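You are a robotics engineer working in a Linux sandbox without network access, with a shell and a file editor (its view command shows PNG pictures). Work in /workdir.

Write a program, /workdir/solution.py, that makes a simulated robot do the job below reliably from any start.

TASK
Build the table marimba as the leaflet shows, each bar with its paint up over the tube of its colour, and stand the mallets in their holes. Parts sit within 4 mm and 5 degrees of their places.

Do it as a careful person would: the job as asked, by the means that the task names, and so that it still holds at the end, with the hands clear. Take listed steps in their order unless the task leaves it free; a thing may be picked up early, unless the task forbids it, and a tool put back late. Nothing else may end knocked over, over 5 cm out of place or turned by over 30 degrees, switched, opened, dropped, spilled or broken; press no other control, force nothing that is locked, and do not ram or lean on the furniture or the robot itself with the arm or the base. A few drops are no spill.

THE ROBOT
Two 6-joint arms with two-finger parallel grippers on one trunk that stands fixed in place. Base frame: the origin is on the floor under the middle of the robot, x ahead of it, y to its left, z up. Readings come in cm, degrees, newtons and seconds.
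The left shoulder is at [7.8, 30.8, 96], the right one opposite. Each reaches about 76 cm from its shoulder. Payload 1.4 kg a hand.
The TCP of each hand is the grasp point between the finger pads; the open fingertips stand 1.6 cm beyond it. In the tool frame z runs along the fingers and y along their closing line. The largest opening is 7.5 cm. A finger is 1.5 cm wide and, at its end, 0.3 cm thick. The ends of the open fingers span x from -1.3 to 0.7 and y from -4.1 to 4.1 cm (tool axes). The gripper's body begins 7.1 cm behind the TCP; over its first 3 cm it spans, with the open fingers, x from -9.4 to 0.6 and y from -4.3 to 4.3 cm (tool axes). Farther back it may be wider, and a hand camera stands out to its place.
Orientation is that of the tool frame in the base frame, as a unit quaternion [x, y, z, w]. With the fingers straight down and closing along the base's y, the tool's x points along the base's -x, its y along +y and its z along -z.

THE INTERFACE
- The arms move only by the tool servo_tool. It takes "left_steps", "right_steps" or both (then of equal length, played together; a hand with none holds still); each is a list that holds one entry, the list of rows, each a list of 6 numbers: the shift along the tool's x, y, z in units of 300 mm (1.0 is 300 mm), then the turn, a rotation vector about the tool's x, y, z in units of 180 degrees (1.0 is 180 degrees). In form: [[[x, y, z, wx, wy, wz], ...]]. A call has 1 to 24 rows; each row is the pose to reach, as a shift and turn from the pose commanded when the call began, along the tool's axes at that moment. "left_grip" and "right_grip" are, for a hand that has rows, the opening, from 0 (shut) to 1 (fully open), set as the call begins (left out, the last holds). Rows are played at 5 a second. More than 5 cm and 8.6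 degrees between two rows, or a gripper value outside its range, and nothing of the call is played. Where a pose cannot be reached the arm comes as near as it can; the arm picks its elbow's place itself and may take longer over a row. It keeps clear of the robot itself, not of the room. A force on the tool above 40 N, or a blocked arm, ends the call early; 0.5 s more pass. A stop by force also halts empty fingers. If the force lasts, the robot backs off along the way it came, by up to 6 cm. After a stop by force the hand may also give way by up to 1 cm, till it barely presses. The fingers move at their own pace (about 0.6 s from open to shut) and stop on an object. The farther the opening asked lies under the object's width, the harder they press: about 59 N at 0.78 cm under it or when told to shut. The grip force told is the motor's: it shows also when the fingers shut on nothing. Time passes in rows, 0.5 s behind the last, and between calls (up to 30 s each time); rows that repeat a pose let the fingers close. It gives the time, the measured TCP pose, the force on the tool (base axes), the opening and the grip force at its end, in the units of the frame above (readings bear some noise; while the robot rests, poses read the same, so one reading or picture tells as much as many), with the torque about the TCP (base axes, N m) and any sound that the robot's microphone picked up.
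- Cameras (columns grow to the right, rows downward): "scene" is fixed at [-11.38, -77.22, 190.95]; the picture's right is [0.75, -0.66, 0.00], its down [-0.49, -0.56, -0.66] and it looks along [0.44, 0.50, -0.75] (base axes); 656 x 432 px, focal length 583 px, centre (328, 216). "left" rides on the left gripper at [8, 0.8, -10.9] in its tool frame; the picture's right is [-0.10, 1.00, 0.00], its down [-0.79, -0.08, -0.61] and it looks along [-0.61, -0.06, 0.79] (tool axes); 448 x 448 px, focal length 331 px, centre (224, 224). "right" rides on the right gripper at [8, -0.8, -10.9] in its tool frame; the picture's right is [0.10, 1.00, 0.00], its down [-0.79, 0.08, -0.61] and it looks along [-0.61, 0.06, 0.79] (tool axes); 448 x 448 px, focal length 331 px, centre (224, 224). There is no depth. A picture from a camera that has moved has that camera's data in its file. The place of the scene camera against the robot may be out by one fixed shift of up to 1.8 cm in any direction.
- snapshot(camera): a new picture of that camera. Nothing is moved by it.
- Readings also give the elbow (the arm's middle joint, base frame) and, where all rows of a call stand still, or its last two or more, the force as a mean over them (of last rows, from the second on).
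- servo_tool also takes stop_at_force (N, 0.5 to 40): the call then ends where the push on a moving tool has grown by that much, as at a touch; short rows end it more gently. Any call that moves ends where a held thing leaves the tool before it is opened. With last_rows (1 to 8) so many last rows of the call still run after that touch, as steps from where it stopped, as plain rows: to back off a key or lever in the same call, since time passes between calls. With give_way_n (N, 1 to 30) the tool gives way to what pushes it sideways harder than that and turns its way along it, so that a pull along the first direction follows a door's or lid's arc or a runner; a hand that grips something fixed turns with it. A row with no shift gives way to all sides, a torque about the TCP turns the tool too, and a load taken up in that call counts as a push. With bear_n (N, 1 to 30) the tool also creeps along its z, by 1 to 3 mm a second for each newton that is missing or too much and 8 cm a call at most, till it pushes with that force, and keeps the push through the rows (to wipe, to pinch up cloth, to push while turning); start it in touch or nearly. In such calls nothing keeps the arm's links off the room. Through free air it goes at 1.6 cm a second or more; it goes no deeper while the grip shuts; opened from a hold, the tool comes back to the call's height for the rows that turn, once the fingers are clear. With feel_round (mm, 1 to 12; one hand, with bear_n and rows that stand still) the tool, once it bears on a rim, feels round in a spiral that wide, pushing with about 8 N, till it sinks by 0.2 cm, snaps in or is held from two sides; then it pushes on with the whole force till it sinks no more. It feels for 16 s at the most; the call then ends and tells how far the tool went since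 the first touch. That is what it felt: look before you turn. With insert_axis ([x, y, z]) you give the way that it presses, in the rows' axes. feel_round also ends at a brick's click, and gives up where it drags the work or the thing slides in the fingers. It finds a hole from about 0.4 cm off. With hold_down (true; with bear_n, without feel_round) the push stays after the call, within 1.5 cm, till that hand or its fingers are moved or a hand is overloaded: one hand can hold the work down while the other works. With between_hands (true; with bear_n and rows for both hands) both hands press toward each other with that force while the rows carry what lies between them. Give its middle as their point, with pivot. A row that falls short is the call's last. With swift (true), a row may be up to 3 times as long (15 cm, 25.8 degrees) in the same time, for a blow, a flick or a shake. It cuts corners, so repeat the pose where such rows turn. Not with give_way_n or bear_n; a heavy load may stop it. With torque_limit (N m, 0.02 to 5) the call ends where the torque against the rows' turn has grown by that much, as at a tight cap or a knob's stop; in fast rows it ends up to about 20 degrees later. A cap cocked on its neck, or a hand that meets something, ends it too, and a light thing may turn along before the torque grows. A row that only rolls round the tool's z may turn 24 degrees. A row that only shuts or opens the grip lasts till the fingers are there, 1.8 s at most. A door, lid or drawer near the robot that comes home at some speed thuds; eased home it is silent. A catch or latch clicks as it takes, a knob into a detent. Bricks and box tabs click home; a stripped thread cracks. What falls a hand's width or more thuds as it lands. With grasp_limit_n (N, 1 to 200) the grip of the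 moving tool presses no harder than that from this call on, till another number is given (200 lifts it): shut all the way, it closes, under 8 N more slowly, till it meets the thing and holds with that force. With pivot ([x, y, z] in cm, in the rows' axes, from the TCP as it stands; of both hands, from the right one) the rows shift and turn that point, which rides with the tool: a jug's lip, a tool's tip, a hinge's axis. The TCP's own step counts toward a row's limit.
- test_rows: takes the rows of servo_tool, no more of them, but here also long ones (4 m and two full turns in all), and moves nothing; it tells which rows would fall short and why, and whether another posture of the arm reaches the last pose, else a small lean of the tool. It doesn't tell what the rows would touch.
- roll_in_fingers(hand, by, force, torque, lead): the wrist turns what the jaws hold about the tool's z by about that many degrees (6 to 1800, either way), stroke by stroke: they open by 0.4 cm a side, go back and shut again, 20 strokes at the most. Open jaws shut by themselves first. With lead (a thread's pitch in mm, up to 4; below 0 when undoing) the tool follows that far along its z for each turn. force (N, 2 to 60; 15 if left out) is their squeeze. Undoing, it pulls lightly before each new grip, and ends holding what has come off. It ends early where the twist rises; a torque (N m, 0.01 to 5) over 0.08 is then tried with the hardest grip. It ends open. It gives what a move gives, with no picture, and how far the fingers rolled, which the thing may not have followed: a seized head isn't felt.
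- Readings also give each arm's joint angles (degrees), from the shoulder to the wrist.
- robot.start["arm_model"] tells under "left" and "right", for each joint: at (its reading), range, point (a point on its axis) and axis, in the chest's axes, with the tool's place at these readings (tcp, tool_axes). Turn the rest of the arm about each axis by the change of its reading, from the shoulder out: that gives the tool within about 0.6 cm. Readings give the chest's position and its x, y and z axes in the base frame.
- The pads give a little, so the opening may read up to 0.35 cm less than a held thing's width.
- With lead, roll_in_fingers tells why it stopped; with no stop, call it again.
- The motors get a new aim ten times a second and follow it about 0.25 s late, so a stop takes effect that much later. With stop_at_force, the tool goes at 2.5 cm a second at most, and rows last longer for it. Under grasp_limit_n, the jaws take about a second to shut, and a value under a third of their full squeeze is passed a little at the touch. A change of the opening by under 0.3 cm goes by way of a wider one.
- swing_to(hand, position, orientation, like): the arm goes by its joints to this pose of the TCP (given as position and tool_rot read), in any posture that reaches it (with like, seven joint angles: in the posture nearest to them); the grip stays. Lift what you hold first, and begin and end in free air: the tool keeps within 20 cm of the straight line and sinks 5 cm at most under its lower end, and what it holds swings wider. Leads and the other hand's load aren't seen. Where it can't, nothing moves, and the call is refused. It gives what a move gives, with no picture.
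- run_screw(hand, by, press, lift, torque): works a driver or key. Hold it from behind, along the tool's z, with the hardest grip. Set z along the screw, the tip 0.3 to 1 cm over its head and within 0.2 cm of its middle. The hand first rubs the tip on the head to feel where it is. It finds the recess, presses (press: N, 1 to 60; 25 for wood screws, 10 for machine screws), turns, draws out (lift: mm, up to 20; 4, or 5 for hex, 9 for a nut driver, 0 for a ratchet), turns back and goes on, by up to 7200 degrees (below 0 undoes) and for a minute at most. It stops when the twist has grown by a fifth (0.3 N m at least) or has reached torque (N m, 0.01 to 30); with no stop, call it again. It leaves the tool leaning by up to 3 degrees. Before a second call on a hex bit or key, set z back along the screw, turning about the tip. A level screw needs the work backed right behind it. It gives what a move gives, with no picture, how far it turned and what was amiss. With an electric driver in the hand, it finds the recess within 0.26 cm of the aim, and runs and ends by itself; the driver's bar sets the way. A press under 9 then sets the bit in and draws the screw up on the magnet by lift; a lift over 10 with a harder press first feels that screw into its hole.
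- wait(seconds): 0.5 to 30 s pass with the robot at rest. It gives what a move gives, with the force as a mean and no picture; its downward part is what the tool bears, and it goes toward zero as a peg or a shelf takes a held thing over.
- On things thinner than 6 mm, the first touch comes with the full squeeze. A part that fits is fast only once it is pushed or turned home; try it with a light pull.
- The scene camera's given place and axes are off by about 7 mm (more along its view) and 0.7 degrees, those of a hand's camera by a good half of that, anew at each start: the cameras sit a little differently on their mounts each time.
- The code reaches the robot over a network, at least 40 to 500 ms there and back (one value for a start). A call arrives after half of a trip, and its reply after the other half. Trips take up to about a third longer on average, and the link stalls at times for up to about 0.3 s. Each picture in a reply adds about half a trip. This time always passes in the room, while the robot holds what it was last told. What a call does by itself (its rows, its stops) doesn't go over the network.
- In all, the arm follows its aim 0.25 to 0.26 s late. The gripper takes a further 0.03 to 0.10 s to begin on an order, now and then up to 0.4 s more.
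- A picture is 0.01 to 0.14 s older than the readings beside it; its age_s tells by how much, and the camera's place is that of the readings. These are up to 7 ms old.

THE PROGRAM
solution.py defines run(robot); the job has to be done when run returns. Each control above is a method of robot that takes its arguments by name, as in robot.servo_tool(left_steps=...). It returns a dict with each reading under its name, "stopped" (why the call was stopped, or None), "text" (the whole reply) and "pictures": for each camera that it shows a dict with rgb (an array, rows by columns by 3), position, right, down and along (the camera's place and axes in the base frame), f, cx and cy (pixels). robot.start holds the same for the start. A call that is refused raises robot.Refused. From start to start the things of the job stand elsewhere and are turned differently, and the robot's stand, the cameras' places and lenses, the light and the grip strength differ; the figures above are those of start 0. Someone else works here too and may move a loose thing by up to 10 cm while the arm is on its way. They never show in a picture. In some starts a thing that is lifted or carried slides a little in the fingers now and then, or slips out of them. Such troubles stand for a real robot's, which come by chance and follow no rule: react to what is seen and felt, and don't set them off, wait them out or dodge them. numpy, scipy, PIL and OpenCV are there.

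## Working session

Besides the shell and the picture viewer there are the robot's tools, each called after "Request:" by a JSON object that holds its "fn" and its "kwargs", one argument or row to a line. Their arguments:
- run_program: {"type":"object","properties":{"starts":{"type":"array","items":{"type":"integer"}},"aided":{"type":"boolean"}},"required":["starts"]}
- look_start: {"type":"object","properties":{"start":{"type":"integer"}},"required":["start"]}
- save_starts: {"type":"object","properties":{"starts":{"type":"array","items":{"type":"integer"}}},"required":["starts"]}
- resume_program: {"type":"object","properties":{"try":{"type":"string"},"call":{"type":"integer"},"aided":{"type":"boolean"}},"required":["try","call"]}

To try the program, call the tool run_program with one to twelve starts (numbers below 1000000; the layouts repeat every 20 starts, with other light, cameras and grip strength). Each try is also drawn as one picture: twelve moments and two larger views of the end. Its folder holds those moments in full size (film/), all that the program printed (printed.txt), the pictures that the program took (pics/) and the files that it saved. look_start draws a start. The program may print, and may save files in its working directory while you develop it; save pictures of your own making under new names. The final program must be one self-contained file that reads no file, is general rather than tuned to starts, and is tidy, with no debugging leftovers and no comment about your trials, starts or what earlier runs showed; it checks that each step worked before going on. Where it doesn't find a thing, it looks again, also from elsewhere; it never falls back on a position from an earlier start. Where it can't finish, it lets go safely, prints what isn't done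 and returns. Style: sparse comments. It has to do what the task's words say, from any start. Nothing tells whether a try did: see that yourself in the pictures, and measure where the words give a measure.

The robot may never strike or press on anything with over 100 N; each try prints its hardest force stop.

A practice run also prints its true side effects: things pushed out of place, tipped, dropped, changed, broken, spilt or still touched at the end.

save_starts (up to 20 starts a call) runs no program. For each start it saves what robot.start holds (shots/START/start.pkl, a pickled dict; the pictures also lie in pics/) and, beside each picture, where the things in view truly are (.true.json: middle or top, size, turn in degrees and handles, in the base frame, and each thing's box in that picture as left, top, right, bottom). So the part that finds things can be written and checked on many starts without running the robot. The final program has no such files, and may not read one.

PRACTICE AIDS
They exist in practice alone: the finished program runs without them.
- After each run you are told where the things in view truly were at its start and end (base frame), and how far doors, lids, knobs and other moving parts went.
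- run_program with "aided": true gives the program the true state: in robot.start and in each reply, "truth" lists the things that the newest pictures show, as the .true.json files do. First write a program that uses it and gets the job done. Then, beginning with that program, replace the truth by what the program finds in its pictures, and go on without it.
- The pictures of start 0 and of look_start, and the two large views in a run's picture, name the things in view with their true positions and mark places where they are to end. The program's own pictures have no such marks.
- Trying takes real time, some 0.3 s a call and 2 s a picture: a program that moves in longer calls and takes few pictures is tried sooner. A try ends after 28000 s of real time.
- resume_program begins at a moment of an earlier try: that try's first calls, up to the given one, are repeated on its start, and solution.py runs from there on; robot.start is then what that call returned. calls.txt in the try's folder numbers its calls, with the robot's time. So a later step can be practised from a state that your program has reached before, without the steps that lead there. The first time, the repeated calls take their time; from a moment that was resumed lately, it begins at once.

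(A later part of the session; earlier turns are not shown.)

```bash
cd /workdir/dev; cat src/h_hands.py
```

```text
# ---------------------------------------------------------------- planning grips

Holds = namedtuple('Holds', 'poses costs widths')
Plan = namedtuple('Plan', 'score arm hold width goal', defaults=[None] * 4)
Options = namedtuple('Options', 'pose ease turn')
SPARE = 1.75  # how much wider than a part the jaws come to it


def likenesses(thing):
    """The turns that leave the thing looking the same."""
    return turn(Z, np.arange(0, 360, 180 if thing.kind in ('bar', 'rail') else 10))


def tip_drop(tilt):
    """How far the lowest point of the fingers lies under the TCP."""
    return 1.6 * np.cos(tilt * RAD) + 0.55 * abs(np.sin(tilt * RAD))


def tube_holds(k, fallen):
    top, tilt = TUBE_HEIGHT[k], np.r_[0:63:4.0, 68:181:8.0, -172:0:8.0]
    on_collar = (shift(z=top - 0.9 + 0.3 * np.cos(tilt * RAD)) @ reaching(0, tilt) @ shift(z=-0.9),
                 np.minimum(abs(tilt - 25) / 100 + 0.15 * (tilt < 0), 0.5), np.full(len(tilt), 2 * COLLAR_RADIUS))
    on_body = shift(z=1.1) @ reaching(0, np.arange(124, 261, 8)) @ shift(z=-0.9), np.full(18, 0.6), np.full(18, 3.38 - 0.1 * k)
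    roll, short = grid([90, -90], [0, 0.4, 0.8])
    on_ends = shift(z=top / 2) @ turn(Y, 90) @ turn(Z, roll) @ shift(z=-short), 0.4 + short / 4, np.full(6, top)
    kinds = [on_ends, on_body, on_collar][2 if not fallen else 0 if top < FULL_OPENING - 0.5 else 1:]
    return Holds(*map(np.concatenate, zip(*kinds)))


def holds(thing):
    """Hand poses in the thing's frame, what speaks against each, and how wide the thing is between the jaws."""
    if thing.kind == 'tube':
        return tube_holds(thing.number, thing.fallen)
    if thing.kind == 'bar':
        tilt, back = grid(np.arange(0, 51, 5.0), np.arange(0, BAR_LENGTH[thing.number] / 2 - 2, 1.25))
        return Holds(shift(-back, 0, 0.2 + tip_drop(tilt)) @ reaching(0, tilt), abs(tilt - 25) / 100 + back / 25, np.full(len(tilt), BAR_WIDTH))
    tilt, low, short = grid(np.arange(64, 96, 5.0), [0, 1.5, 3, 3.6], [0.5, 1.15])
    blind = MALLET_HALF - low > 7  # the hand's camera does not see the tip
    costs = (tilt - 64) / 120 + 0.45 * blind + (low > 3) / 20 + 0.3 * (short > 1)
    return Holds(shift(z=-low) @ reaching(0, tilt) @ shift(z=-short), costs, np.full(len(tilt), 1.0))


def pin_holds(side):
    heading, tilt = grid(np.arange(-45, 46, 7.5), np.arange(16, 68, 3.0))
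    on_pin = shift(0, side * END_PIN, FELT_TOP + 0.3 + tip_drop(tilt)) @ turn(Z, heading) @ shift(-0.8 * np.sin(tilt * RAD))
    return Holds(on_pin @ reaching(0, tilt), abs(tilt - 30) / 150 + abs(heading) / 300, 0.3)


class Planner(Rig):
    def ease(self, arm, poses, obstacles, opening, ground=5):
        """From 0 to 1: how well the arm can work at each pose; below 0 where it cannot."""
        flat = poses.reshape(-1, 4, 4)
        q, room = arm.solve(flat)
        score = np.minimum(np.minimum(room, arm.solve(shift(z=2.5) @ flat)[1] + 1) / 12 - 0.1, 1)
        i = np.nonzero(score > 0)[0]
        if len(i):
            gaps = np.min([self.clearance(arm, shift(z=up) @ flat[i], obstacles, opening, ground=ground) for up in (0, 1.5)], 0)
            score[i] = np.minimum(score[i], gaps / 0.8 - 0.1) * (1 - abs(q[i, 4:]).sum(1) / 1500)
        return score.reshape(poses.shape[:-2])

    def options(self, thing, T, obstacles, spare=SPARE, lift=0.0):
        """For each arm and hold: how well it suits the thing at a pose, and which likeness of the thing suits it best."""
        alike, (grips, _, widths) = likenesses(thing), holds(thing)
        poses = (shift(z=lift) @ T @ alike)[:, None] @ grips
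        slopes = abs(poses[..., Z, Y])
        ease = np.full((2, *slopes.shape), -1.0)
        for width in set(widths):
            chosen = (widths == width) & (slopes < (0.75 if thing.fallen else 0.25))
            for k, arm in enumerate(self.arms):
                ease[k, chosen] = self.ease(arm, poses[chosen], obstacles, min(width + spare, FULL_OPENING)) * (1 - slopes[chosen] ** 2)
        return Options(T, ease.max(1), alike[ease.argmax(1)])

    def link(self, thing, here, there):
        """The best way to take the thing at one pose and to let go of it at another; its score is below 0 if there is none."""
        grips, costs, widths = holds(thing)
        least = np.minimum(here.ease, there.ease)
        scores = np.where(least > 0, least * (1 + 0.1 * (here.ease + there.ease) - costs), -1)
        k = np.unravel_index(scores.argmax(), scores.shape)
        return Plan(scores[k], self.arms[k[0]], here.turn[k] @ grips[k[1]], widths[k[1]], there.pose @ there.turn[k] @ inv(here.turn[k]))

    def free_spots(self, thing, obstacles):
        """Poses on the table with room all round, in the part of it where the job's things lay."""
        lying = {'bar': np.eye(4), 'mallet': turn(Y, 87.5), 'tube': turn(Y, 87 - 1.3 * thing.number)}[thing.kind]
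        stances = turn(Z, np.arange(0, 180 if thing.kind == 'bar' else 360, 15)) @ lying
        points = thing.shape.outline(np.array([0, 99.0, 0]))[0]
        if thing.kind == 'tube':
            stances = np.r_[[np.eye(4)] * 8, stances[:len(stances) * thing.fallen]]
        stances = shift(z=-place(stances, points)[..., Z].min(1)) @ stances
        x, y, k = grid(np.arange(30, 62, 2.0), np.arange(-60, 70, 2.0), np.arange(len(stances)))
        poses = self.table.world() @ shift(x, y) @ stances[k]
        points = place(poses, points[::8])
        inside = (points[..., :2] @ self.region[:, :2].T + self.region[:, 2]).max((1, 2)) < 0
        room = np.min([obstacles.distance(points[inside] + [0, 0, up], 0) for up in (0, 4, 8)], 0)
        return RANDOM.permutation(poses[inside][room > 1.6])[:1500]

    def stopover(self, thing, here, there, keep_free, dead_end=-1.0):
        """The best first step to a spot on the table from which the thing can go on to its place.

        A spot from which it cannot go on scores dead_end.
        """
        obstacles, best = self.obstacles([thing]), Plan(-1)
        spots = self.free_spots(thing, Solids.join([obstacles, keep_free]))
        if here.ease.max() <= 0 or not len(spots):
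            return best
        sides = turn(Z, [-60, -30, 0, 30, 60, 180] if thing.kind == 'tube' else [0, 180])
        grips, costs, _ = holds(thing)
        grips = (spots[:, None] @ sides)[:, :, None] @ grips[::3]
        handy = (abs(grips[..., Z, Y]) < 0.25) & (grips[..., Z, Z] < -0.6)
        reach = np.array([(arm.solve(grips)[1] * handy).max(1).clip(0, 20) / 20 for arm in self.arms])
        worths = (np.maximum.reduceat(o.ease.clip(0) * (1 - costs), range(0, len(costs), 3), 1) for o in (here, there))
        come, go = ((reach * worth[:, None]).max((0, 2)) for worth in worths)
        detour = (norm(spots[:, :3, 3] - here.pose[:3, 3]) + norm(spots[:, :3, 3] - there.pose[:3, 3])) / 400
        promise = np.minimum(come, np.maximum(go, dead_end)) * (1 - detour) * RANDOM.uniform(0.6, 1, len(spots))
        for tried, k in enumerate(np.argsort(-promise)[:150]):
            midway = self.options(thing, spots[k], obstacles)
            first = self.link(thing, here, midway)
            score = min(first.score, max(self.link(thing, midway, there).score, dead_end)) * (1 - detour[k])
            if score > best.score:
                best = first._replace(score=score)
            if best.score > max(0.9 - tried / 60, 0.25):
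                break
        return best

    def pin_plan(self, rail, goal):
        """Holds on the rail's end pins for both hands."""
        obstacles, plans = self.obstacles([rail]), []
        for arm in self.arms:
            grips, costs, width = pin_holds(arm.side)
            here, there = (self.ease(arm, T @ grips, obstacles, width + SPARE) for T in (rail.world(), goal))
            least = np.minimum(here, there)
            scores = np.where(least > 0, least * (1 + 0.1 * (here + there) - costs), -1)
            plans.append(Plan(scores.max(), arm, grips[scores.argmax()], width, goal))
        return plans


# ---------------------------------------------------------------- taking and putting

Seat = namedtuple('Seat', 'pose entry release')  # in the frame; the heights over it at which the part enters and is let go


def seat_of(kind, k):
    if kind == 'tube':
        return Seat(shift(0, SLOT_Y[k], SHELF_TOP + COLLAR - TUBE_HEIGHT[k]), TUBE_HEIGHT[k] - COLLAR, 1.6)
    if kind == 'bar':
        return Seat(shift(0, SLOT_Y[k], BOARD_TOP + FELT_TOP), PIN_TOP - FELT_TOP, 1.0)
    side = 1 - 2 * k
    if kind == 'rail':
        slant = np.arctan2(DOWEL_X[1] - DOWEL_X[-1], 2 * BOARD_Y) / RAD
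        return Seat(shift(side * (DOWEL_X[1] + DOWEL_X[-1]) / 2, 0, BOARD_TOP) @ turn(Z, -side * slant), DOWEL_TOP - BOARD_TOP, 0.0)
    return Seat(shift(0, side * BOARD_Y, BOARD_TOP + MALLET_HALF - MALLET_DEPTH), MALLET_DEPTH, 0.0)


class Hands(Planner):
    def hover(self, arm, T, height):
        """The pose raised by the height, or by as much of it as the arm can reach."""
        poses = shift(z=np.linspace(height, 0, 9)) @ T
        return poses[(arm.solve(poses)[1] > 1).argmax()]

    def watch(self, arm, thing):
        """Looks, and makes sure that the thing is about where it was."""
        before = thing.world()
        if thing not in self.look(arm, [] if arm.held or thing.fallen else [thing]):
            raise Trouble(f'the {thing.name} is not in sight')
        if gap_between(before, thing.world())[0] > 1.5:
            raise Trouble(f'the {thing.name} has moved')

    def inspect(self, arms):
        """Makes sure that the hands still hold their things, and measures how. Returns all that the hands' cameras saw."""
        return sum((self.inspect_hand(arm, arm.held, arm.held.match) for arm in arms), [])

    def inspect_hand(self, arm, held, match):
        if abs(arm.opening - self.width + 0.1) > 0.12 + 0.1 * self.width:
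            raise Trouble(f'the {held.name} is not between the fingers')
        held.slide((0.04, 0.01, 0.04), 0.7 if held.kind == 'rail' else (0.15, 0.7, 0.15))
        for scale, least in ((0, match - 0.15), (1, 0), (2.5, 0)):
            held.slide(scale * np.array([0.3, 0.03, 0.3]), scale * np.array([1, 4, 1]))
            seen = self.look(arm)
            if held in seen and held.match > least:
                return seen
            say('  RELOOK', held.name, match, held.match)
        raise Trouble(f'the {held.name} is not in sight')

    def lift(self, thing, arms, there):
        """Lifts the held thing straight up till it is clear of what it lay on or in."""
        heights = np.arange(2, 9)
        points = place(shift(z=heights) @ there, thing.shape.outline(np.array([99.0, 0, 0]))[0])
        height = heights[(self.obstacles(self.rail_ends).distance(points, 0) > 0.6).argmax()]
        self.glide({arm: self.hover(arm, arm.pose(), height) for arm in arms}, 1)

    def take(self, thing, plans):
        self.load, self.width, self.doubted = thing, plans[0].width, [thing]
        if len(plans) == 1:
            self.take_turn(plans[0].arm)
        for plan in plans:
            self.travel(plan.arm, self.hover(plan.arm, thing.world() @ plan.hold, 5), plan.width + SPARE)
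        thing.nudge(0.3, 1)
        for height, pace in ((2.2, 1.5), (0.9, 1), (0, 0.5)):
            for plan in plans:
                self.watch(plan.arm, thing)
            goals = {plan.arm: shift(z=height) @ thing.world() @ plan.hold for plan in plans}
            self.glide(goals, pace)
        if thing.kind == 'mallet':
            self.glide(goals, push=(0, 0, -1))  # the fingertips must get well past the middle of the thin shaft
        elif max(gap_between(arm.pose(), goal)[0] for arm, goal in goals.items()) > 0.35:
            self.glide(goals)
        self.grip({plan.arm: 0 for plan in plans})
        there, thing.found, self.origin = thing.world(), False, (thing.parent, thing.T)
        for plan, held in zip(plans, self.rail_ends if thing.kind == 'rail' else [thing]):
            askew = log(inv(plan.arm.pose()) @ there @ plan.hold) * [1, 0, 1, thing.kind == 'rail', 1, thing.kind == 'rail']
            held.set_on(plan.arm.hand, exp(askew) @ inv(plan.hold), 0, 0)
            held.slide((0.2, 0.1, 0.2), (1.5, 3, 1.5))
            plan.arm.held, held.match = held, 0.0
        self.lift(thing, [plan.arm for plan in plans], there)
        self.inspect([plan.arm for plan in plans])

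    def lower(self, arms, seat, heights, pace, press=0.0, offsets=(0, 0)):
        poses = self.frame.world() @ shift(*np.transpose(offsets), np.array(heights)) @ seat.pose
        rolls = np.array([log(inv(self.frame.world() @ seat.pose) @ arm.held.world())[3 + Y] for arm in arms])
        rolls -= rolls.mean()  # two hands cannot twist a rail
        self.glide({arm: poses @ turn(Y, roll) @ inv(arm.held.T) for arm, roll in zip(arms, rolls)}, pace, (0, 0, -press))

    def misses(self, arms, seat):
        """From where the held things' holes or tips belong to where they are, in the frame's axes."""
        return np.concatenate([place(inv(self.frame.world()) @ a.held.world(), a.held.shape.probes) - place(seat.pose, a.held.shape.probes)
                               for a in arms])

    def line_up(self, arms, seat):
        self.frame.nudge(0.05, 0.1)
        for height in (1.0, 0.65, 0.45, 0.45):
            self.lower(arms, seat, seat.entry + height, 0.5)
            self.expect_frame(self.inspect(arms))
            say('  hover', height, self.misses(arms, seat).ravel())
            if height < 1 and norm(self.misses(arms, seat)[:, :2]).max() < 0.16:
                break

    def expect_frame(self, seen):
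        if not any(self.frame in (thing, thing.parent) for thing in seen):
            self.doubted.append(self.frame)
            raise Trouble('the frame is not in sight')

    def insert(self, arms, seat):
        """Lines the part up over its seat by sight and lowers it. If it won't go in, tries beside that place."""
        for aside in ((0, 0), (0, 0), (0.35, 0), (-0.35, 0), (0, -0.3), (0, 0.3), (0.6, 0), (-0.6, 0)):
            aim = seat._replace(pose=shift(*aside) @ seat.pose)
            self.line_up(arms, aim)
            self.lower(arms, aim, seat.entry - 0.3, 0.25)
            for depth, offsets in ((0.4, (0, 0)), (0.6, np.r_[ring(0.3, 0, 6)[:, :2], [[0, 0]]])):
                self.lower(arms, aim, seat.entry - depth, 0.4, 1.2, offsets)
                self.inspect(arms)
                say('  DOWN' if len(offsets) == 2 else '  WIGGLE', arms[0].held.name, aside, (self.misses(arms, seat) - [0, 0, seat.entry]).ravel(), [a.force for a in arms])
                heights = self.misses(arms, seat)[:, Z]
                if heights.max() < seat.entry - 0.45:
                    self.lower(arms, seat, min(seat.release, heights.min()), 0.6, 0.0 if seat.release else 0.8)
                    say('  DEEP', self.misses(arms, seat).ravel(), [a.force for a in arms])
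                    return
        raise Trouble(f'the {arms[0].held.name} does not go in')

    def let_go(self, thing, arms, parent, T, move, rotate):
        """Opens the hands and draws them back. The thing is expected at a pose on its parent."""
        self.grip({arm: self.width + (0.9 if thing.kind == 'bar' else 1.3) for arm in arms})
        for arm in arms:
            arm.held.found, arm.held = False, None
        thing.set_on(parent, T, move, rotate)
        self.glide({arm: self.raised(arm, arm.pose() @ shift(z=-5 if thing.kind == 'mallet' else -2.5), arm.pose()[Z, 3] + 2.5) for arm in arms})

    def carry(self, arms, goal):
        """Brings the held thing to just above a pose."""
        if arms[0].held.kind == 'rail':
            start, top = arms[0].held.world(), shift(z=1.5) @ goal
            low, high = sorted((start, top), key=lambda T: T[Z, 3])
            corner = shift(-1, 0, high[Z, 3] - low[Z, 3]) @ low
            way = np.concatenate([between(a, b, eased(int(gap_between(a, b)[0] / 1.5) + 1)) for a, b in ((start, corner), (corner, top))])
            fade = np.linspace(1, 0, len(way))
            self.follow({arm: arm.solve(way @ exp(np.outer(fade, log(inv(start) @ arm.held.world()))) @ inv(arm.held.T))[0] for arm in arms})
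        else:
            self.travel(arms[0], self.hover(arms[0], goal @ inv(arms[0].held.T), 1.8))
        for arm in arms:
            arm.held.slide((0.15, 0.05, 0.15), (0.7, 2, 0.7))

    def lay(self, thing, arms, parent, T):
        """Lowers the held thing to a pose on the table or the frame, and lets go."""
        for height, pace in ((0.6, 1.5), (-0.1, 0.4)):
            for arm in arms:
                self.look(arm)
            self.glide({arm: shift(z=height) @ parent.world() @ T @ inv(arm.held.T) for arm in arms}, pace)
        astray = (inv(parent.world()) @ arms[0].held.world() - T)[:2, 3]
        thing.fallen = lean_of(T) > 1 or abs(T[Z, 3]) > 0.1
        self.let_go(thing, arms, parent, shift(*astray) @ T, *((0.3, 4) if thing.fallen else ((0.3, 0.3, 0.03), (0.2, 0.2, 2))))

    def set_down(self, thing, plan):
        self.take(thing, [plan])
        self.carry([plan.arm], plan.goal)
        self.inspect([plan.arm])
        self.lay(thing, [plan.arm], self.table, inv(self.table.world()) @ plan.goal)
        self.watch(plan.arm, thing)

    def fit_in(self, thing, plans, seat):
        arms = [plan.arm for plan in plans]
        seat = seat._replace(pose=inv(self.frame.world()) @ plans[0].goal)
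        self.take(thing, plans)
        self.carry(arms, self.frame.world() @ shift(z=seat.entry) @ seat.pose)
        self.expect_frame(self.inspect(arms))
        self.insert(arms, seat)
        self.frame.nudge(0.1, 0.2)
        thing.fallen = False
        self.let_go(thing, arms, self.frame, seat.pose, (0.08, 0.08, 0.1 if thing.kind == 'mallet' else 0.6), (1.5, 1.5, 0.3))
        for arm in arms:
            self.watch(arm, thing)
        say('RESULT', thing.name, log(inv(seat.pose) @ thing.T))
```

```bash
cd /workdir/dev; cat src/i_job.py
```

```text
# ---------------------------------------------------------------- the job

GOOD = 0.55  # the score of a plan that needs no bettering
PATIENCE = 40
EASY_REACH, NEAR_REACH = 66, 47
DOT = Solids.hull(np.r_[ring(0.1, -0.1, 8), ring(0.1, 0.1, 8)])
MIDDLE = Solids.hull(np.r_[corners(-40, 0, -16, 16, 0), corners(-40, 0, -16, 16, 3)])  # before the frame: where parts change hands
# where a fingertip may work on a bar: how far beyond its far edge, how far from its end, and how well that works
TOUCHES = ((0.9, 2.2, 1), (0.5, 2.2, 0.6), (0.5, 1, 0.4), (0.5, 6, 0.3), (-0.6, 1, 0.05), (-1.5, 1, 0.02))
Stroke = namedtuple('Stroke', 'score arm path passes push')  # the poses of the hand and of the bar, in the bar's frame


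def toward(arm, point):
    """The level direction from a point to the arm's shoulder, and the distance."""
    way = (arm.base[:3, 3] - point) * [1, 1, 0]
    return unit(way), norm(way)


class Builder(Hands):
    def steps(self):
        """The leaflet's steps, each a list of seats with the parts that can fill them."""
        tubes, bars = ([(seat_of(t.kind, t.number), [t]) for t in parts] for parts in (self.tubes, self.bars))
        rails, mallets = ([(seat_of(t.kind, t.number), parts) for t in parts] for parts in (self.rails, self.mallets))
        return tubes[:4], tubes[4:], rails[:1], rails[1:], bars[:4], bars[4:], mallets

    def sits(self, thing, seat):
        if not thing.found or thing.parent is not self.frame:
            return False
        miss = place(thing.T, thing.shape.probes)[:, None] - place(seat.pose, thing.shape.probes)
        miss[..., Z] = np.maximum(miss[..., Z], -miss[..., Z] / 3)  # a part cannot sink in too far
        return norm(miss / [0.6, 0.6, 0.35]).min(0).max() < 1 and lean_of(thing.T) < 4.5

    def open_seats(self, step):
        """The seats of a step that are still empty, each with a part for it."""
        return [(seat, thing) for seat, parts in step if not any(self.sits(t, seat) for t in parts)
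                for thing in parts if not any(self.sits(thing, s) for s, _ in sum(self.steps(), []))]

    def draw_in(self):
        """Draws an end of the frame nearer if the far rail's place would be hard to reach."""
        for arm in self.arms:
            excess = toward(arm, place(self.frame.world() @ seat_of('rail', 0).pose, [0, arm.side * END_PIN, 0]))[1] - EASY_REACH
            if excess < 1.5:
                continue
            hold = shift(-4 - 0.4 * arm.side, BOARD_Y * arm.side, BOARD_TOP - 0.8 + tip_drop(40)) @ reaching(0, 40)
            self.doubted = [self.frame]
            self.take_turn(arm)
            self.travel(arm, shift(z=3.5) @ self.frame.world() @ hold, 4.0)
            for height in (1.5, 0):
                self.watch(arm, self.frame)
                self.glide({arm: shift(z=height) @ self.frame.world() @ hold}, 0.7)
            self.grip({arm: 0})
            pivot = shift(0, -BOARD_Y * arm.side)
            swing = pivot @ turn(Z, arm.side * min(1.2 * excess + 0.5, 6.5) / (2 * BOARD_Y) / RAD) @ inv(pivot)
            self.glide({arm: self.frame.world() @ swing @ hold}, 0.5)
            self.grip({arm: 4.0})
            self.frame.T = self.frame.T @ swing
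            self.frame.nudge(1, 2.5)
            self.glide({arm: shift(z=4) @ arm.pose()})
            self.search(self.frame)

    def nearest_arm(self, thing):
        return min(self.arms, key=lambda arm: toward(arm, thing.world()[:3, 3])[1])

    def lanes(self, but):
        """The room that the bars on the table need to be dragged to within easy reach."""
        rooms = []
        for bar in self.loose_parts():
            way, distance = toward(self.nearest_arm(bar), bar.world()[:3, 3])
            if bar.kind == 'bar' and bar is not but:
                rooms += [bar.shape.fences.moved(shift(*way * d) @ bar.world()) for d in np.arange(min(distance - NEAR_REACH, 15), 0, -4)]
        return Solids.join(rooms)

    def loose_parts(self):
        return [t for t in self.known() if t.parent is self.table and t.kind in ('bar', 'tube')]

    def nearer_parts(self, bar, arm):
        """The loose parts between the bar and the arm, the nearest first."""
        parts = sorted(self.loose_parts(), key=lambda t: toward(arm, t.world()[:3, 3])[1])
        return parts[:parts.index(bar)]

    def swings(self, bar, arm):
        """Ways to turn the bar about one end that make it easier to take or, while it cannot be taken, bring it nearer.

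        Each is given as the poses that the bar passes, the side that leads, and its worth.
        """
        fixtures, pivot = self.obstacles(self.loose_parts()), shift(x=-0.35 * BAR_LENGTH[bar.number])
        now = max(self.options(bar, bar.world(), self.obstacles([bar])).ease.max(), 0)
        for T, side in itertools.product(bar.world() @ likenesses(bar), (1, -1)):
            for angle in (12, 20, 35, 50, 65, 80):
                poses = T @ pivot @ turn(Z, side * np.linspace(0, angle, 2 + angle // 10)) @ inv(pivot)
                if fixtures.distance(place(poses[1:], bar.shape.edges[::4, 0]), 0).min() < 0.8:
                    break
                eases = np.sort(self.options(bar, poses[-1], fixtures).ease.max(0))
                nearer = angle > 12 and toward(arm, poses[-1, :3, 3])[1] < toward(arm, T[:3, 3])[1] - 0.5
                if eases[-1] > now + 0.05 or nearer and not now:
                    yield poses, side, (0.3 + max(eases[-12], 0) - angle / 400) * (1 if nearer else 0.1)

    def stroke(self, bar):
        """The best swing of the bar that shut fingertips can give it: behind its far edge, or else pressed on its top."""
        arm, best = self.nearest_arm(bar), Stroke(0, None, None, None, None)
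        obstacles, way = self.obstacles([bar, *self.nearer_parts(bar, arm)]), toward(arm, bar.world()[:3, 3])[0]
        heading, tilt, roll = grid([-20, 0, 20], np.arange(25, 66, 4), np.arange(-90, 91, 30))
        hands = reaching(np.arctan2(-way[Y], -way[X]) / RAD + heading, tilt) @ turn(Z, roll)
        tips = place(hands, np.r_[FINGER[2:5], FINGER[2:5] * [1, -1, 1]])
        hands = shift(*-tips[np.arange(len(tips)), tips[..., Z].argmin(1)].T) @ hands
        centres, radii = arm.balls(hands, 0)
        costs = abs(roll) / 600 + abs(tilt - 30) / 150 + 0.25 * ((centres[..., Z] - radii)[:, radii > 0].min(1) < BAR_TOP)
        for poses, side, worth in self.swings(bar, arm):
            for beyond, inset, share in TOUCHES[:None if len(poses) < 5 else 3]:
                tip = [BAR_LENGTH[bar.number] / 2 - inset, -side * (BAR_WIDTH / 2 + beyond), 0.5 if beyond > 0 else BAR_TOP]
                points = place(poses, [tip])
                paths = shift(*np.moveaxis(points, -1, 0)) @ hands
                ease = self.ease(arm, paths[[0, len(paths) // 2, -1]], obstacles, 0, ground=1.5).min(0)
                scores = share * worth * np.minimum(ease, 0.3) * (1 - costs)
                if scores.max() > best.score:
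                    push = (0, 0, -1.3) if beyond > 0 else 2.4 * unit(points[-1, 0] - points[0, 0]) - [0, 0, 4]
                    best = Stroke(scores.max(), arm, inv(bar.world()) @ paths[:, scores.argmax()], inv(bar.world()) @ poses, push)
        return best

    def room_for(self, bar, stroke):
        """The room near the table that the bar and the hand's body pass in a stroke."""
        centres, radii = stroke.arm.balls(bar.world() @ stroke.path, 0)
        i, k = np.nonzero((radii > 0) & (centres[..., Z] - radii < self.table.T[Z, 3] + BAR_TOP + 0.3))
        return Solids.join([bar.shape.fences.moved(T) for T in bar.world() @ stroke.passes[1:]]
                           + [DOT.moved(shift(*centre), radius - 0.7) for centre, radius in zip(centres[i, k], radii[k])])

    def drag(self, bar, stroke):
        arm, self.doubted = stroke.arm, [bar]
        self.take_turn(arm)
        self.travel(arm, self.hover(arm, bar.world() @ stroke.path[0], 3.5), 0)
        bar.nudge(0.3, 1)
        for height in (1.4, 0):
            self.watch(arm, bar)
            self.glide({arm: shift(z=height) @ bar.world() @ stroke.path[0]}, 0.6)
        before = bar.world()
        path, push = before @ stroke.path, np.subtract(stroke.push, [0, 0, 0.7 * self.missed_strokes])
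        self.glide({arm: path[0]}, push=push * [0, 0, 1])
        self.glide({arm: path[1:]}, 0.45, push)  # in a faster stroke the fingertip hops over the bar
        self.glide({arm: [path[-1], self.hover(arm, path[-1], 4)]})
        bar.T, bar.found = bar.T @ stroke.passes[-1], False
        self.search(bar)
        self.missed_strokes = min(self.missed_strokes + 1, 2) if gap_between(before, bar.world())[0] < 0.6 else 0

    def weigh(self, thing, seat):
        obstacles = self.obstacles([thing])
        return (self.options(thing, thing.world(), obstacles),
                self.options(thing, self.frame.world() @ seat.pose, obstacles, 0.3, seat.release))

    def plans(self, thing, seat):
        if thing.kind == 'rail':
            return self.pin_plan(thing, self.frame.world() @ seat.pose)
        return [self.link(thing, *self.weigh(thing, seat))]

    def work_closer(self, bar, keep_free):
        """Swings the bar, or first clears a part out of its way; False if neither can be done."""
        stroke = self.stroke(bar)
        if stroke.arm and not self.clear(self.room_for(bar, stroke), self.nearer_parts(bar, stroke.arm), keep_free):
            self.drag(bar, stroke)
        return bool(stroke.arm)

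    def clear(self, room, parts, keep_free=()):
        """Moves the first of the parts that is in the room and can be moved; False if there is none."""
        return any(room.distance(place(part.world(), part.shape.edges[::2, 0])[None], 0)[0] < 0.8
                   and self.shift_toward(part, seat_of(part.kind, part.number), 0, [room, *keep_free]) for part in parts)

    def shift_toward(self, thing, seat, least, keep_free=()):
        """One step on the table that makes the thing easier to mount than a score; False if there is none."""
        here, there = self.weigh(thing, seat)
        if least > there.ease.max():
            return False
        plan, taken, middle = Plan(-1), Solids.join([self.lanes(thing), *keep_free]), MIDDLE.moved(self.frame.world())
        if keep_free:
            plan = self.stopover(thing, here, there, Solids.join([taken, middle]), 0.5)
        if plan.score < 0.1:
            plan = self.stopover(thing, here, there, taken)
        if plan.score <= 0 and thing.fallen:
            plan = self.stopover(thing, here, there, Solids(), 0.3)
        stuck = max(plan.score, least) <= 0
        if stuck and not keep_free and here.ease.max() > 0 and self.clear(middle, [t for t in self.loose_parts() if t is not thing]):
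            return True
        awkward = stuck or plan.score < 0.3 and here.ease.max() < 0.6
        if awkward and thing.kind == 'bar' and thing.parent is self.table and not thing.fallen and self.work_closer(thing, keep_free):
            return True
        if plan.score > least:
            self.set_down(thing, plan)
        return plan.score > least

    def advance(self, jobs):
        """Does the easiest thing that brings a part nearer to its seat. Fallen parts come first, as they may lie on others."""
        self.doubted, due = [], [thing for _, thing in jobs]
        for thing in [self.frame] + due:
            if not thing.found:
                return self.search(thing)
            if thing.parent is self.frame and not thing.fallen:
                thing.fallen = True
                return self.confirm(thing)
        if not any(rail.parent is self.frame for rail in self.rails):
            self.draw_in()
        for thing in self.loose_parts():
            if thing.fallen and thing not in due and self.shift_toward(thing, seat_of(thing.kind, thing.number), 0):
                return
        choices = [(self.plans(thing, seat), seat, thing) for seat, thing in jobs]
        choices = [(min(p.score for p in plans), plans, seat, thing) for plans, seat, thing in choices]
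        for score, plans, seat, thing in sorted(choices, key=lambda c: c[3].world()[X, 3] / 200 - max(c[0], 0) - 2 * c[3].fallen):
            if score < GOOD and thing.kind != 'rail' and self.shift_toward(thing, seat, max(score + 0.15, 0)):
                return
            if score > 0:
                return self.fit_in(thing, plans, seat)
        self.doubted = due[:1]
        raise Trouble(f'no way to mount the {due[0].name}')

    def under(self, arm):
        """The pose on the table at which the arm's load would rest if lowered straight down."""
        T = inv(self.table.world()) @ arm.held.world()
        x, y, z = place(T, np.r_[arm.held.shape.spots, arm.held.shape.skin]).T
        return shift(z=(self.relief([arm.held, *self.rail_ends])(x, y) - z).max()) @ T

    def recover(self):
        """Gets the hands empty and clear, and looks again for what is in doubt."""
        thing = self.load
        for arm in self.arms:
            if arm.held and arm.opening < 0.12:
                thing.parent, thing.T, thing.fallen = self.table, self.under(arm), True
                arm.held.found, arm.held = False, None
        holding = [arm for arm in self.arms if arm.held]
        for arm in self.arms:
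            if not arm.held and arm.pose()[Z, 3] < 98:
                self.grip({arm: arm.opening + 1})
                self.glide({arm: self.raised(arm, arm.pose(), arm.pose()[Z, 3] + 3)})
        if holding:
            self.lift(thing, holding, holding[0].held.world())
            self.carry(holding, self.origin[0].world() @ self.origin[1])
            self.lay(thing, holding, *self.origin)
        while self.doubted:
            self.search(self.doubted[-1])
            self.doubted.pop()

    def look_over(self):
        """Looks at the marimba from both ends. A part that is not seen in its place is looked for."""
        parts, self.doubted = self.bars + self.mallets, []
        for side in (-1, 1):
            seen = self.peek(place(self.frame.world(), [0, 12 * side, 18]), 36, [])
            parts = [thing for thing in parts if thing not in seen or thing.match < 0.5]
        for thing in parts:
            say('UNSEEN', thing.name, thing.match)
            thing.fallen = True
            self.search(thing)

    def jobs(self):
        return next(filter(None, map(self.open_seats, self.steps())), [])

    def undone(self):
        return list(dict.fromkeys(thing for step in self.steps() for _, thing in self.open_seats(step)))

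    def work(self):
        """Goes through the leaflet. After a trouble it tries again, for as long as the job gets on."""
        patience, fewest, trouble = PATIENCE, len(self.undone()), None
        while patience > 0:
            try:
                if trouble:
                    self.recover()
                    trouble = None
                if not self.jobs():
                    self.look_over()
                if not self.jobs():
                    return
                self.advance(self.jobs())
            except Trouble as new:
                trouble = new
            patience -= 20 if isinstance(trouble, Lost) else 4 if trouble else 1
            if len(self.undone()) < fewest:
                patience, fewest = PATIENCE, len(self.undone())
        raise trouble or Trouble('the job does not get on')

    def build(self):
        self.survey()
        if not self.frame.found:
            self.search(self.frame)
        self.region = ConvexHull(np.concatenate([place(t.world(), t.shape.skin)[:, :2] for t in self.known()])).equations
        listing(self)
        self.work()

    def finish(self):
        """Puts down what is still held, and takes the hands clear."""
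        holding = [arm for arm in self.arms if arm.held]
        if holding:
            with suppress(Trouble):
                self.lay(self.load, holding, self.table, self.under(holding[0]))
        for arm in self.arms:
            with suppress(Trouble):
                self.park(arm)


def run(robot):
    builder = Builder(robot)
    try:
        builder.build()
    except (Trouble, robot.Refused) as trouble:
        print('Stopped:', trouble)
    builder.finish()
    left = [thing.name for thing in builder.undone()]
    print('Not in place: ' + ', '.join(left) if left else 'The marimba is built.')
```

```bash
cd /workdir/dev; cat src/c_view.py src/d_belief.py
```

```text
# ---------------------------------------------------------------- pictures

# hue and its spread; the range of saturation; the range of saturation plus brightness against the table (logarithms)
COLOURS = {
    'red': (4, 11, 0.3, 9, 0.5, 9), 'orange': (33, 8, 0.4, 9, 0.85, 9), 'yellow': (55, 8, 0.45, 9, 0.85, 9),
    'green': (145, 20, 0.25, 9, 0.1, 9), 'teal': (180, 11, 0.35, 9, 0.3, 9), 'blue': (207, 11, 0.3, 9, 0, 9),
    'purple': (275, 24, 0.22, 9, -0.2, 9), 'white': (0, 999, -1, 0.3, 0.38, 9), 'felt': (138, 20, 0.18, 9, -0.6, 0.6),
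    'wood': (25, 11, 0.22, 0.9, -0.2, 0.95), 'rosewood': (-5, 25, 0.03, 0.5, -0.5, 0.7), 'bamboo': (49, 10, 0.22, 0.9, -1.5, 1.5),
    'beech': (42, 8, 0.22, 0.7, 0.1, 1.1), 'rubber': (0, 999, -1, 0.28, -9, -0.15),
}

Fit = namedtuple('Fit', 'twist doubt length edges spots colour paint surprise')


def strength(change):
    grey = change.mean(-1)
    return np.sqrt(grey ** 2 + 4 * ((change - grey[..., None]) ** 2).mean(-1))


class View:
    """One picture, with the maps of edges and colours that shapes are matched against."""

    def __init__(self, picture):
        self.f, self.centre = picture['f'], np.array([picture['cx'], picture['cy']]) - 0.5
        self.image = cv2.GaussianBlur(picture['rgb'].astype(np.float32) + 20, (0, 0), 0.6)
        self.size = np.array(self.image.shape[1::-1])
        self.free = np.ones(self.image.shape[:2], np.uint8)
        self.tint, self.maps = np.zeros(3, np.float32), {}

    def project(self, points):
        return points[..., :2] / np.maximum(points[..., 2:], 0.5) * self.f + self.centre

    def rays(self, pixels):
        return np.c_[(pixels - self.centre) / self.f, np.ones(len(pixels))]

    def shows(self, points, border=4):
        pixels = self.project(points)
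        return (points[..., Z] > 2) & (pixels > border).all(-1) & (pixels < self.size - 1 - border).all(-1)

    def index(self, points):
        x, y = np.moveaxis(np.clip(self.project(points) + 0.5, 0, self.size - 1).astype(int), -1, 0)
        return y, x

    def cover(self, points):
        cv2.fillConvexPoly(self.free, cv2.convexHull(self.project(points).astype(np.int32)), 0)

    def neutral(self, chart):
        chart = chart * self.free
        chart[..., [0, -1], :] = chart[..., [0, -1]] = 0
        return chart

    def colour(self, name, grow=0):
        """From -1 to 1: how much each pixel, or the best one near it, looks like the colour."""
        if grow:
            if (name, grow) not in self.maps:
                self.maps[name, grow] = cv2.dilate(cv2.erode(self.colour(name), np.ones((2, 2))), np.ones((2 * grow + 2,) * 2))
            return self.maps[name, grow]
        if 'hue' not in self.maps:
            r, g, b = cv2.split(np.log(self.image) - self.tint)
            u, v = r - (g + b) / 2, (g - b) * 0.866
            self.maps['hue'] = np.arctan2(v, u) / RAD, np.hypot(u, v), np.hypot(u, v) + np.maximum(np.maximum(r, g), b)
        if name not in self.maps:
            (hue, sat, glow), (mean, spread, s0, s1, l0, l1) = self.maps['hue'], COLOURS[name]
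            room = np.minimum(2 * (1.25 - abs((hue - mean + 180) % 360 - 180) / spread), np.minimum(glow - l0, l1 - glow) / 0.12)
            self.maps[name] = self.neutral(np.clip(np.minimum(room, np.minimum(sat - s0, s1 - sat) / 0.07), -1, 1).astype(np.float32))
        return self.maps[name]

    def ridges(self, blur):
        """Edges in eight directions, smeared, less their surroundings."""
        if 'edges' not in self.maps:
            r, g, b = cv2.split(np.log(self.image))
            slopes = [(cv2.Sobel(c, -1, 1, 0) / 8, cv2.Sobel(c, -1, 0, 1) / 8) for c in ((r + g + b) / 3, (r - b) * 0.8, (r + b - 2 * g) * 0.5)]
            xx, xy, yy = (sum(s[i] * s[j] for s in slopes) for i, j in ((0, 0), (0, 1), (1, 1)))
            across = [np.sqrt(abs(xx * c * c + xy * (2 * c * s) + yy * s * s)) for c, s, _ in ring(1, 0, 16)[:8].tolist()]
            self.maps['edges'] = [np.clip((across[k] - 1.2 * across[k - 4]) / 0.06, 0, 1) * self.free for k in range(8)]
        if blur not in self.maps:
            wide = [cv2.GaussianBlur(cv2.dilate(e, np.ones((2 * blur + 1,) * 2)), (0, 0), blur) for e in self.maps['edges']]
            self.maps[blur] = self.neutral(np.array([w - 0.7 * cv2.blur(w, (14 * blur + 1,) * 2) for w in wide]))
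        return self.maps[blur]

    def edges(self, shape, T, others):
        """The shape's edge points in sight: places on it, pixels, normals in the picture, weights."""
        points, steps = shape.outline(inv(T)[:3, 3])
        seen = place(T, points)
        i = np.nonzero(self.shows(seen))[0]
        i = i[~Solids.join([others, shape.solids.moved(T)]).hide(seen[i])]
        pixels = self.project(seen[i])
        along = (self.project(place(T, points[i] + steps[i] / 100)) - pixels) * 100
        return points[i], pixels, unit(along[:, ::-1] * [1, -1]), np.minimum(norm(along) / 4, 1)

    def spots(self, shape, T, others):
        seen = place(T, shape.spots)
        i = np.nonzero(self.shows(seen))[0]
        return i[~Solids.join([others, shape.solids.moved(T)]).hide(seen[i])]

    def colour_score(self, shape, spots, poses, grow=0):
        """The sum of the spots' likeness to their colours, for each pose."""
        score = np.zeros(len(poses))
        for name in set(shape.colours[spots]):
            score += self.colour(name, grow)[self.index(place(poses, shape.spots[spots][shape.colours[spots] == name]))].sum(1)
        return score

    def match(self, pixels, normals, reach):
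        """The way along each normal to the likeliest edge, and that edge's strength."""
        k = np.arange(-reach - 0.5, reach + 0.6, 0.5)
        line = pixels[:, None] + k[:, None] * normals[:, None]
        strip = sum(cv2.remap(self.image, (line + side * normals[:, None, ::-1] * [1, -1]).astype(np.float32), None,
                              cv2.INTER_LINEAR, borderMode=cv2.BORDER_REPLICATE) for side in (-1.2, 0, 1.2))
        g, k = strength((strip[:, 2:] - strip[:, :-2]) / strip.mean(1, keepdims=True)), k[1:-1]
        peaks = np.where((g[:, 1:-1] >= g[:, 2:]) & (g[:, 1:-1] > g[:, :-2]), g[:, 1:-1], 0)
        j = 1 + (np.minimum(peaks, 0.15 + 0.2 * peaks) * np.exp(-(k[1:-1] / reach) ** 2)).argmax(1)
        i = np.arange(len(pixels))
        left, middle, right = g[i, j - 1], g[i, j], g[i, j + 1]
        return k[j] + np.clip((left - right) / np.minimum(left - 2 * middle + right, -1e-6), -1, 1) / 4, peaks[i, j - 1]

    def slopes(self, T, points, normals):
        """How far each edge point moves along its normal for a small twist of the pose."""
        seen = place(T, points)
        pull = np.c_[normals, -(normals * seen[:, :2]).sum(1) / seen[:, Z]] * self.f / seen[:, 2:] @ T[:3, :3]
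        return np.c_[pull, np.cross(points, pull) * RAD]

    def search(self, shape, T, doubt, others, seeded):
        """The twist of the pose, within the doubt, that lays the shape best on the edges and colours."""
        points, _, normals, weights = self.edges(shape, T, others)
        if weights.sum() < 8:
            return np.zeros(6)
        slopes = self.slopes(T, points, normals) * np.sqrt(weights / weights.sum())[:, None]
        root = np.linalg.cholesky(np.linalg.inv(np.linalg.inv(doubt) + seeded * slopes.T @ slopes / 12))
        reach = np.linalg.norm(slopes @ root)
        i = np.searchsorted(np.cumsum(weights), (np.arange(140) + 0.5) / 140 * weights.sum())
        points, ways = points[i], np.round(np.arctan2(normals[i, 1], normals[i, 0]) / np.pi * 8).astype(int) % 8
        spots = self.spots(shape, T, others)
        best, scale, count = np.zeros((1, 6)), 1.0, 1200 if reach > 5 else 360
        while reach * scale > 0.7:
            tries = np.r_[best, np.repeat(best, count // len(best), 0) + RANDOM.normal(size=(count, 6)) * scale * 1.2]
            poses = T @ exp(tries @ root.T)
            score = 60 * self.ridges(3 if reach * scale > 5 else 1)[(ways, *self.index(place(poses, points)))].mean(1)
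            score += self.colour_score(shape, spots, poses) * min(1, 16 / max(len(spots), 1)) - (tries ** 2).sum(1) / 2
            best, scale, count = tries[np.argsort(-score)[:20]], scale * 0.55, 360
        return root @ best[0]

    def fit(self, shape, T, doubt, others, seeded=False):
        """Fits the shape near the pose; None if too little of it is in sight."""
        twist, trust = self.search(shape, T, doubt, others, seeded), np.linalg.inv(doubt)
        for reach in (4, 3, 2):
            now = T @ exp(twist)
            points, pixels, normals, weights = self.edges(shape, now, others)
            if weights.sum() < 8:
                return None
            gaps, peaks = self.match(pixels, normals, reach)
            slopes, step = self.slopes(now, points, normals), np.zeros(6)
            for _ in range(5):
                w = weights * np.minimum(peaks / 0.1, 1) / (1 + ((gaps - slopes @ step) * 3 / reach) ** 2) ** 2
                known = slopes.T @ (slopes * w[:, None]) + trust
                step = np.linalg.solve(known, slopes.T @ (w * gaps) - trust @ twist)
            twist = log(exp(twist) @ exp(step))
        hits = weights * np.minimum(peaks / 0.08, 1) * (abs(gaps - slopes @ step) < 0.8)
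        spots = self.spots(shape, now, others)
        likeness = [self.colour_score(shape, s, now[None])[0] / max(len(s), 2) for s in (spots, spots[shape.colours[spots] == shape.colours[:1]])]
        return Fit(twist, np.linalg.inv(known), weights.sum(), hits.sum() / weights.sum(), len(spots), *likeness, twist @ trust @ twist)

# ---------------------------------------------------------------- what is where

class Belief:
    """A Kalman filter over the errors of the arms, the cameras and the things."""

    def __init__(self):
        self.nodes, self.P = [], np.zeros((0, 0))

    def add(self, node):
        self.nodes.append(node)
        self.P = np.pad(self.P, (0, 6))
        return slice(len(self.P) - 6, len(self.P))

    def fade(self, slot, keep, noise):
        self.P[slot] *= keep
        self.P[:, slot] *= keep
        self.P[slot, slot] += noise

    def link(self, thing, camera):
        """How the errors bear on the thing's pose as the camera sees it, and the doubt about that pose."""
        A = adjoint(inv(thing.world())) @ (thing.jacobian() - camera.jacobian())
        return A, A @ self.P @ A.T + spread(0.02, 0.12)

    def learn(self, A, doubt, fit):
        gain = self.P @ A.T @ np.linalg.inv(doubt)
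        self.P = self.P - gain @ (doubt - fit.doubt) @ gain.T
        self.P = (self.P + self.P.T) / 2
        change = gain @ fit.twist
        for node in self.nodes:
            node.correct(change[node.slot])


def spread(move, rotate):
    return np.diag(np.r_[np.broadcast_to(move, 3), np.broadcast_to(rotate, 3)] ** 2.0)


class Node:
    """A pose that rides on another one."""

    def __init__(self, belief, parent, T, noise):
        self.belief, self.slot = belief, belief.add(self)
        self.attach(parent, T, noise)

    def attach(self, parent, T, noise):
        self.parent, self.T = parent, T
        self.belief.fade(self.slot, 0, noise)

    def loosen(self, noise):
        self.belief.fade(self.slot, 1, noise)

    def world(self):
        return self.parent.world() @ self.T if self.parent else self.T

    def jacobian(self):
        J = self.parent.jacobian() if self.parent else np.zeros((6, len(self.belief.P)))
        J[:, self.slot] = adjoint(self.world())
        return J

    def correct(self, change):
        self.T = self.T @ exp(change)


class Joints:
    """The tool's pose by the joint readings, their unknown offsets and the play of the first joint."""
    PLAY = 0.17

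    def __init__(self, belief, base, q):
        self.belief, self.slot, self.base, self.q = belief, belief.add(self), base, q
        self.offset, self.play = np.zeros(6), 0.0
        belief.fade(self.slot, 0, np.diag([0.7, 0.8, 1.0, 2.5, 2.5, 2.5]) ** 2)

    def move(self, q):
        self.play = np.clip(self.play - (q[0] - self.q[0]), -self.PLAY, self.PLAY)
        self.q = q

    def true(self):
        return self.q + self.offset + [self.play, 0, 0, 0, 0, 0]

    def world(self):
        return forward(self.base, self.true())

    def jacobian(self):
        J = np.zeros((6, len(self.belief.P)))
        J[:, self.slot] = np.array([adjoint(T)[:, 3 + a] for T, a in zip(joint_frames(self.base, self.true()), JOINT_AXES)]).T
        return J

    def correct(self, change):
        self.offset = self.offset + change


class Thing(Node):
    def __init__(self, belief, kind, number, shape):
        super().__init__(belief, None, np.eye(4), 0)
        self.kind, self.number, self.shape = kind, number, shape
        self.name = f'{PAINTS[number]} {kind}' if kind in ('tube', 'bar') else kind
        self.found, self.fallen, self.match = False, False, 0.0

    def level_doubt(self, move, rotate, T):
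        """Doubts that are given along the parent's axes, in the thing's own at a pose."""
        axes = np.kron(np.eye(2), T[:3, :3]) * [1, 1, 1, 1, 1, self.kind not in ('tube', 'mallet')]
        return axes.T @ spread(move, rotate) @ axes + spread(0, 0.01)

    def set_on(self, parent, T, move, rotate):
        self.found = True
        self.attach(parent, T, self.level_doubt(move, rotate, T))

    def slide(self, move, rotate):
        """It may have slid in the fingers that hold it."""
        A = adjoint(inv(self.T))
        self.loosen(A @ spread(move, rotate) @ A.T)

    def nudge(self, move, rotate):
        """It may have slid on what it stands on."""
        self.loosen(self.level_doubt((move, move, 0), (0, 0, rotate), self.T))
```

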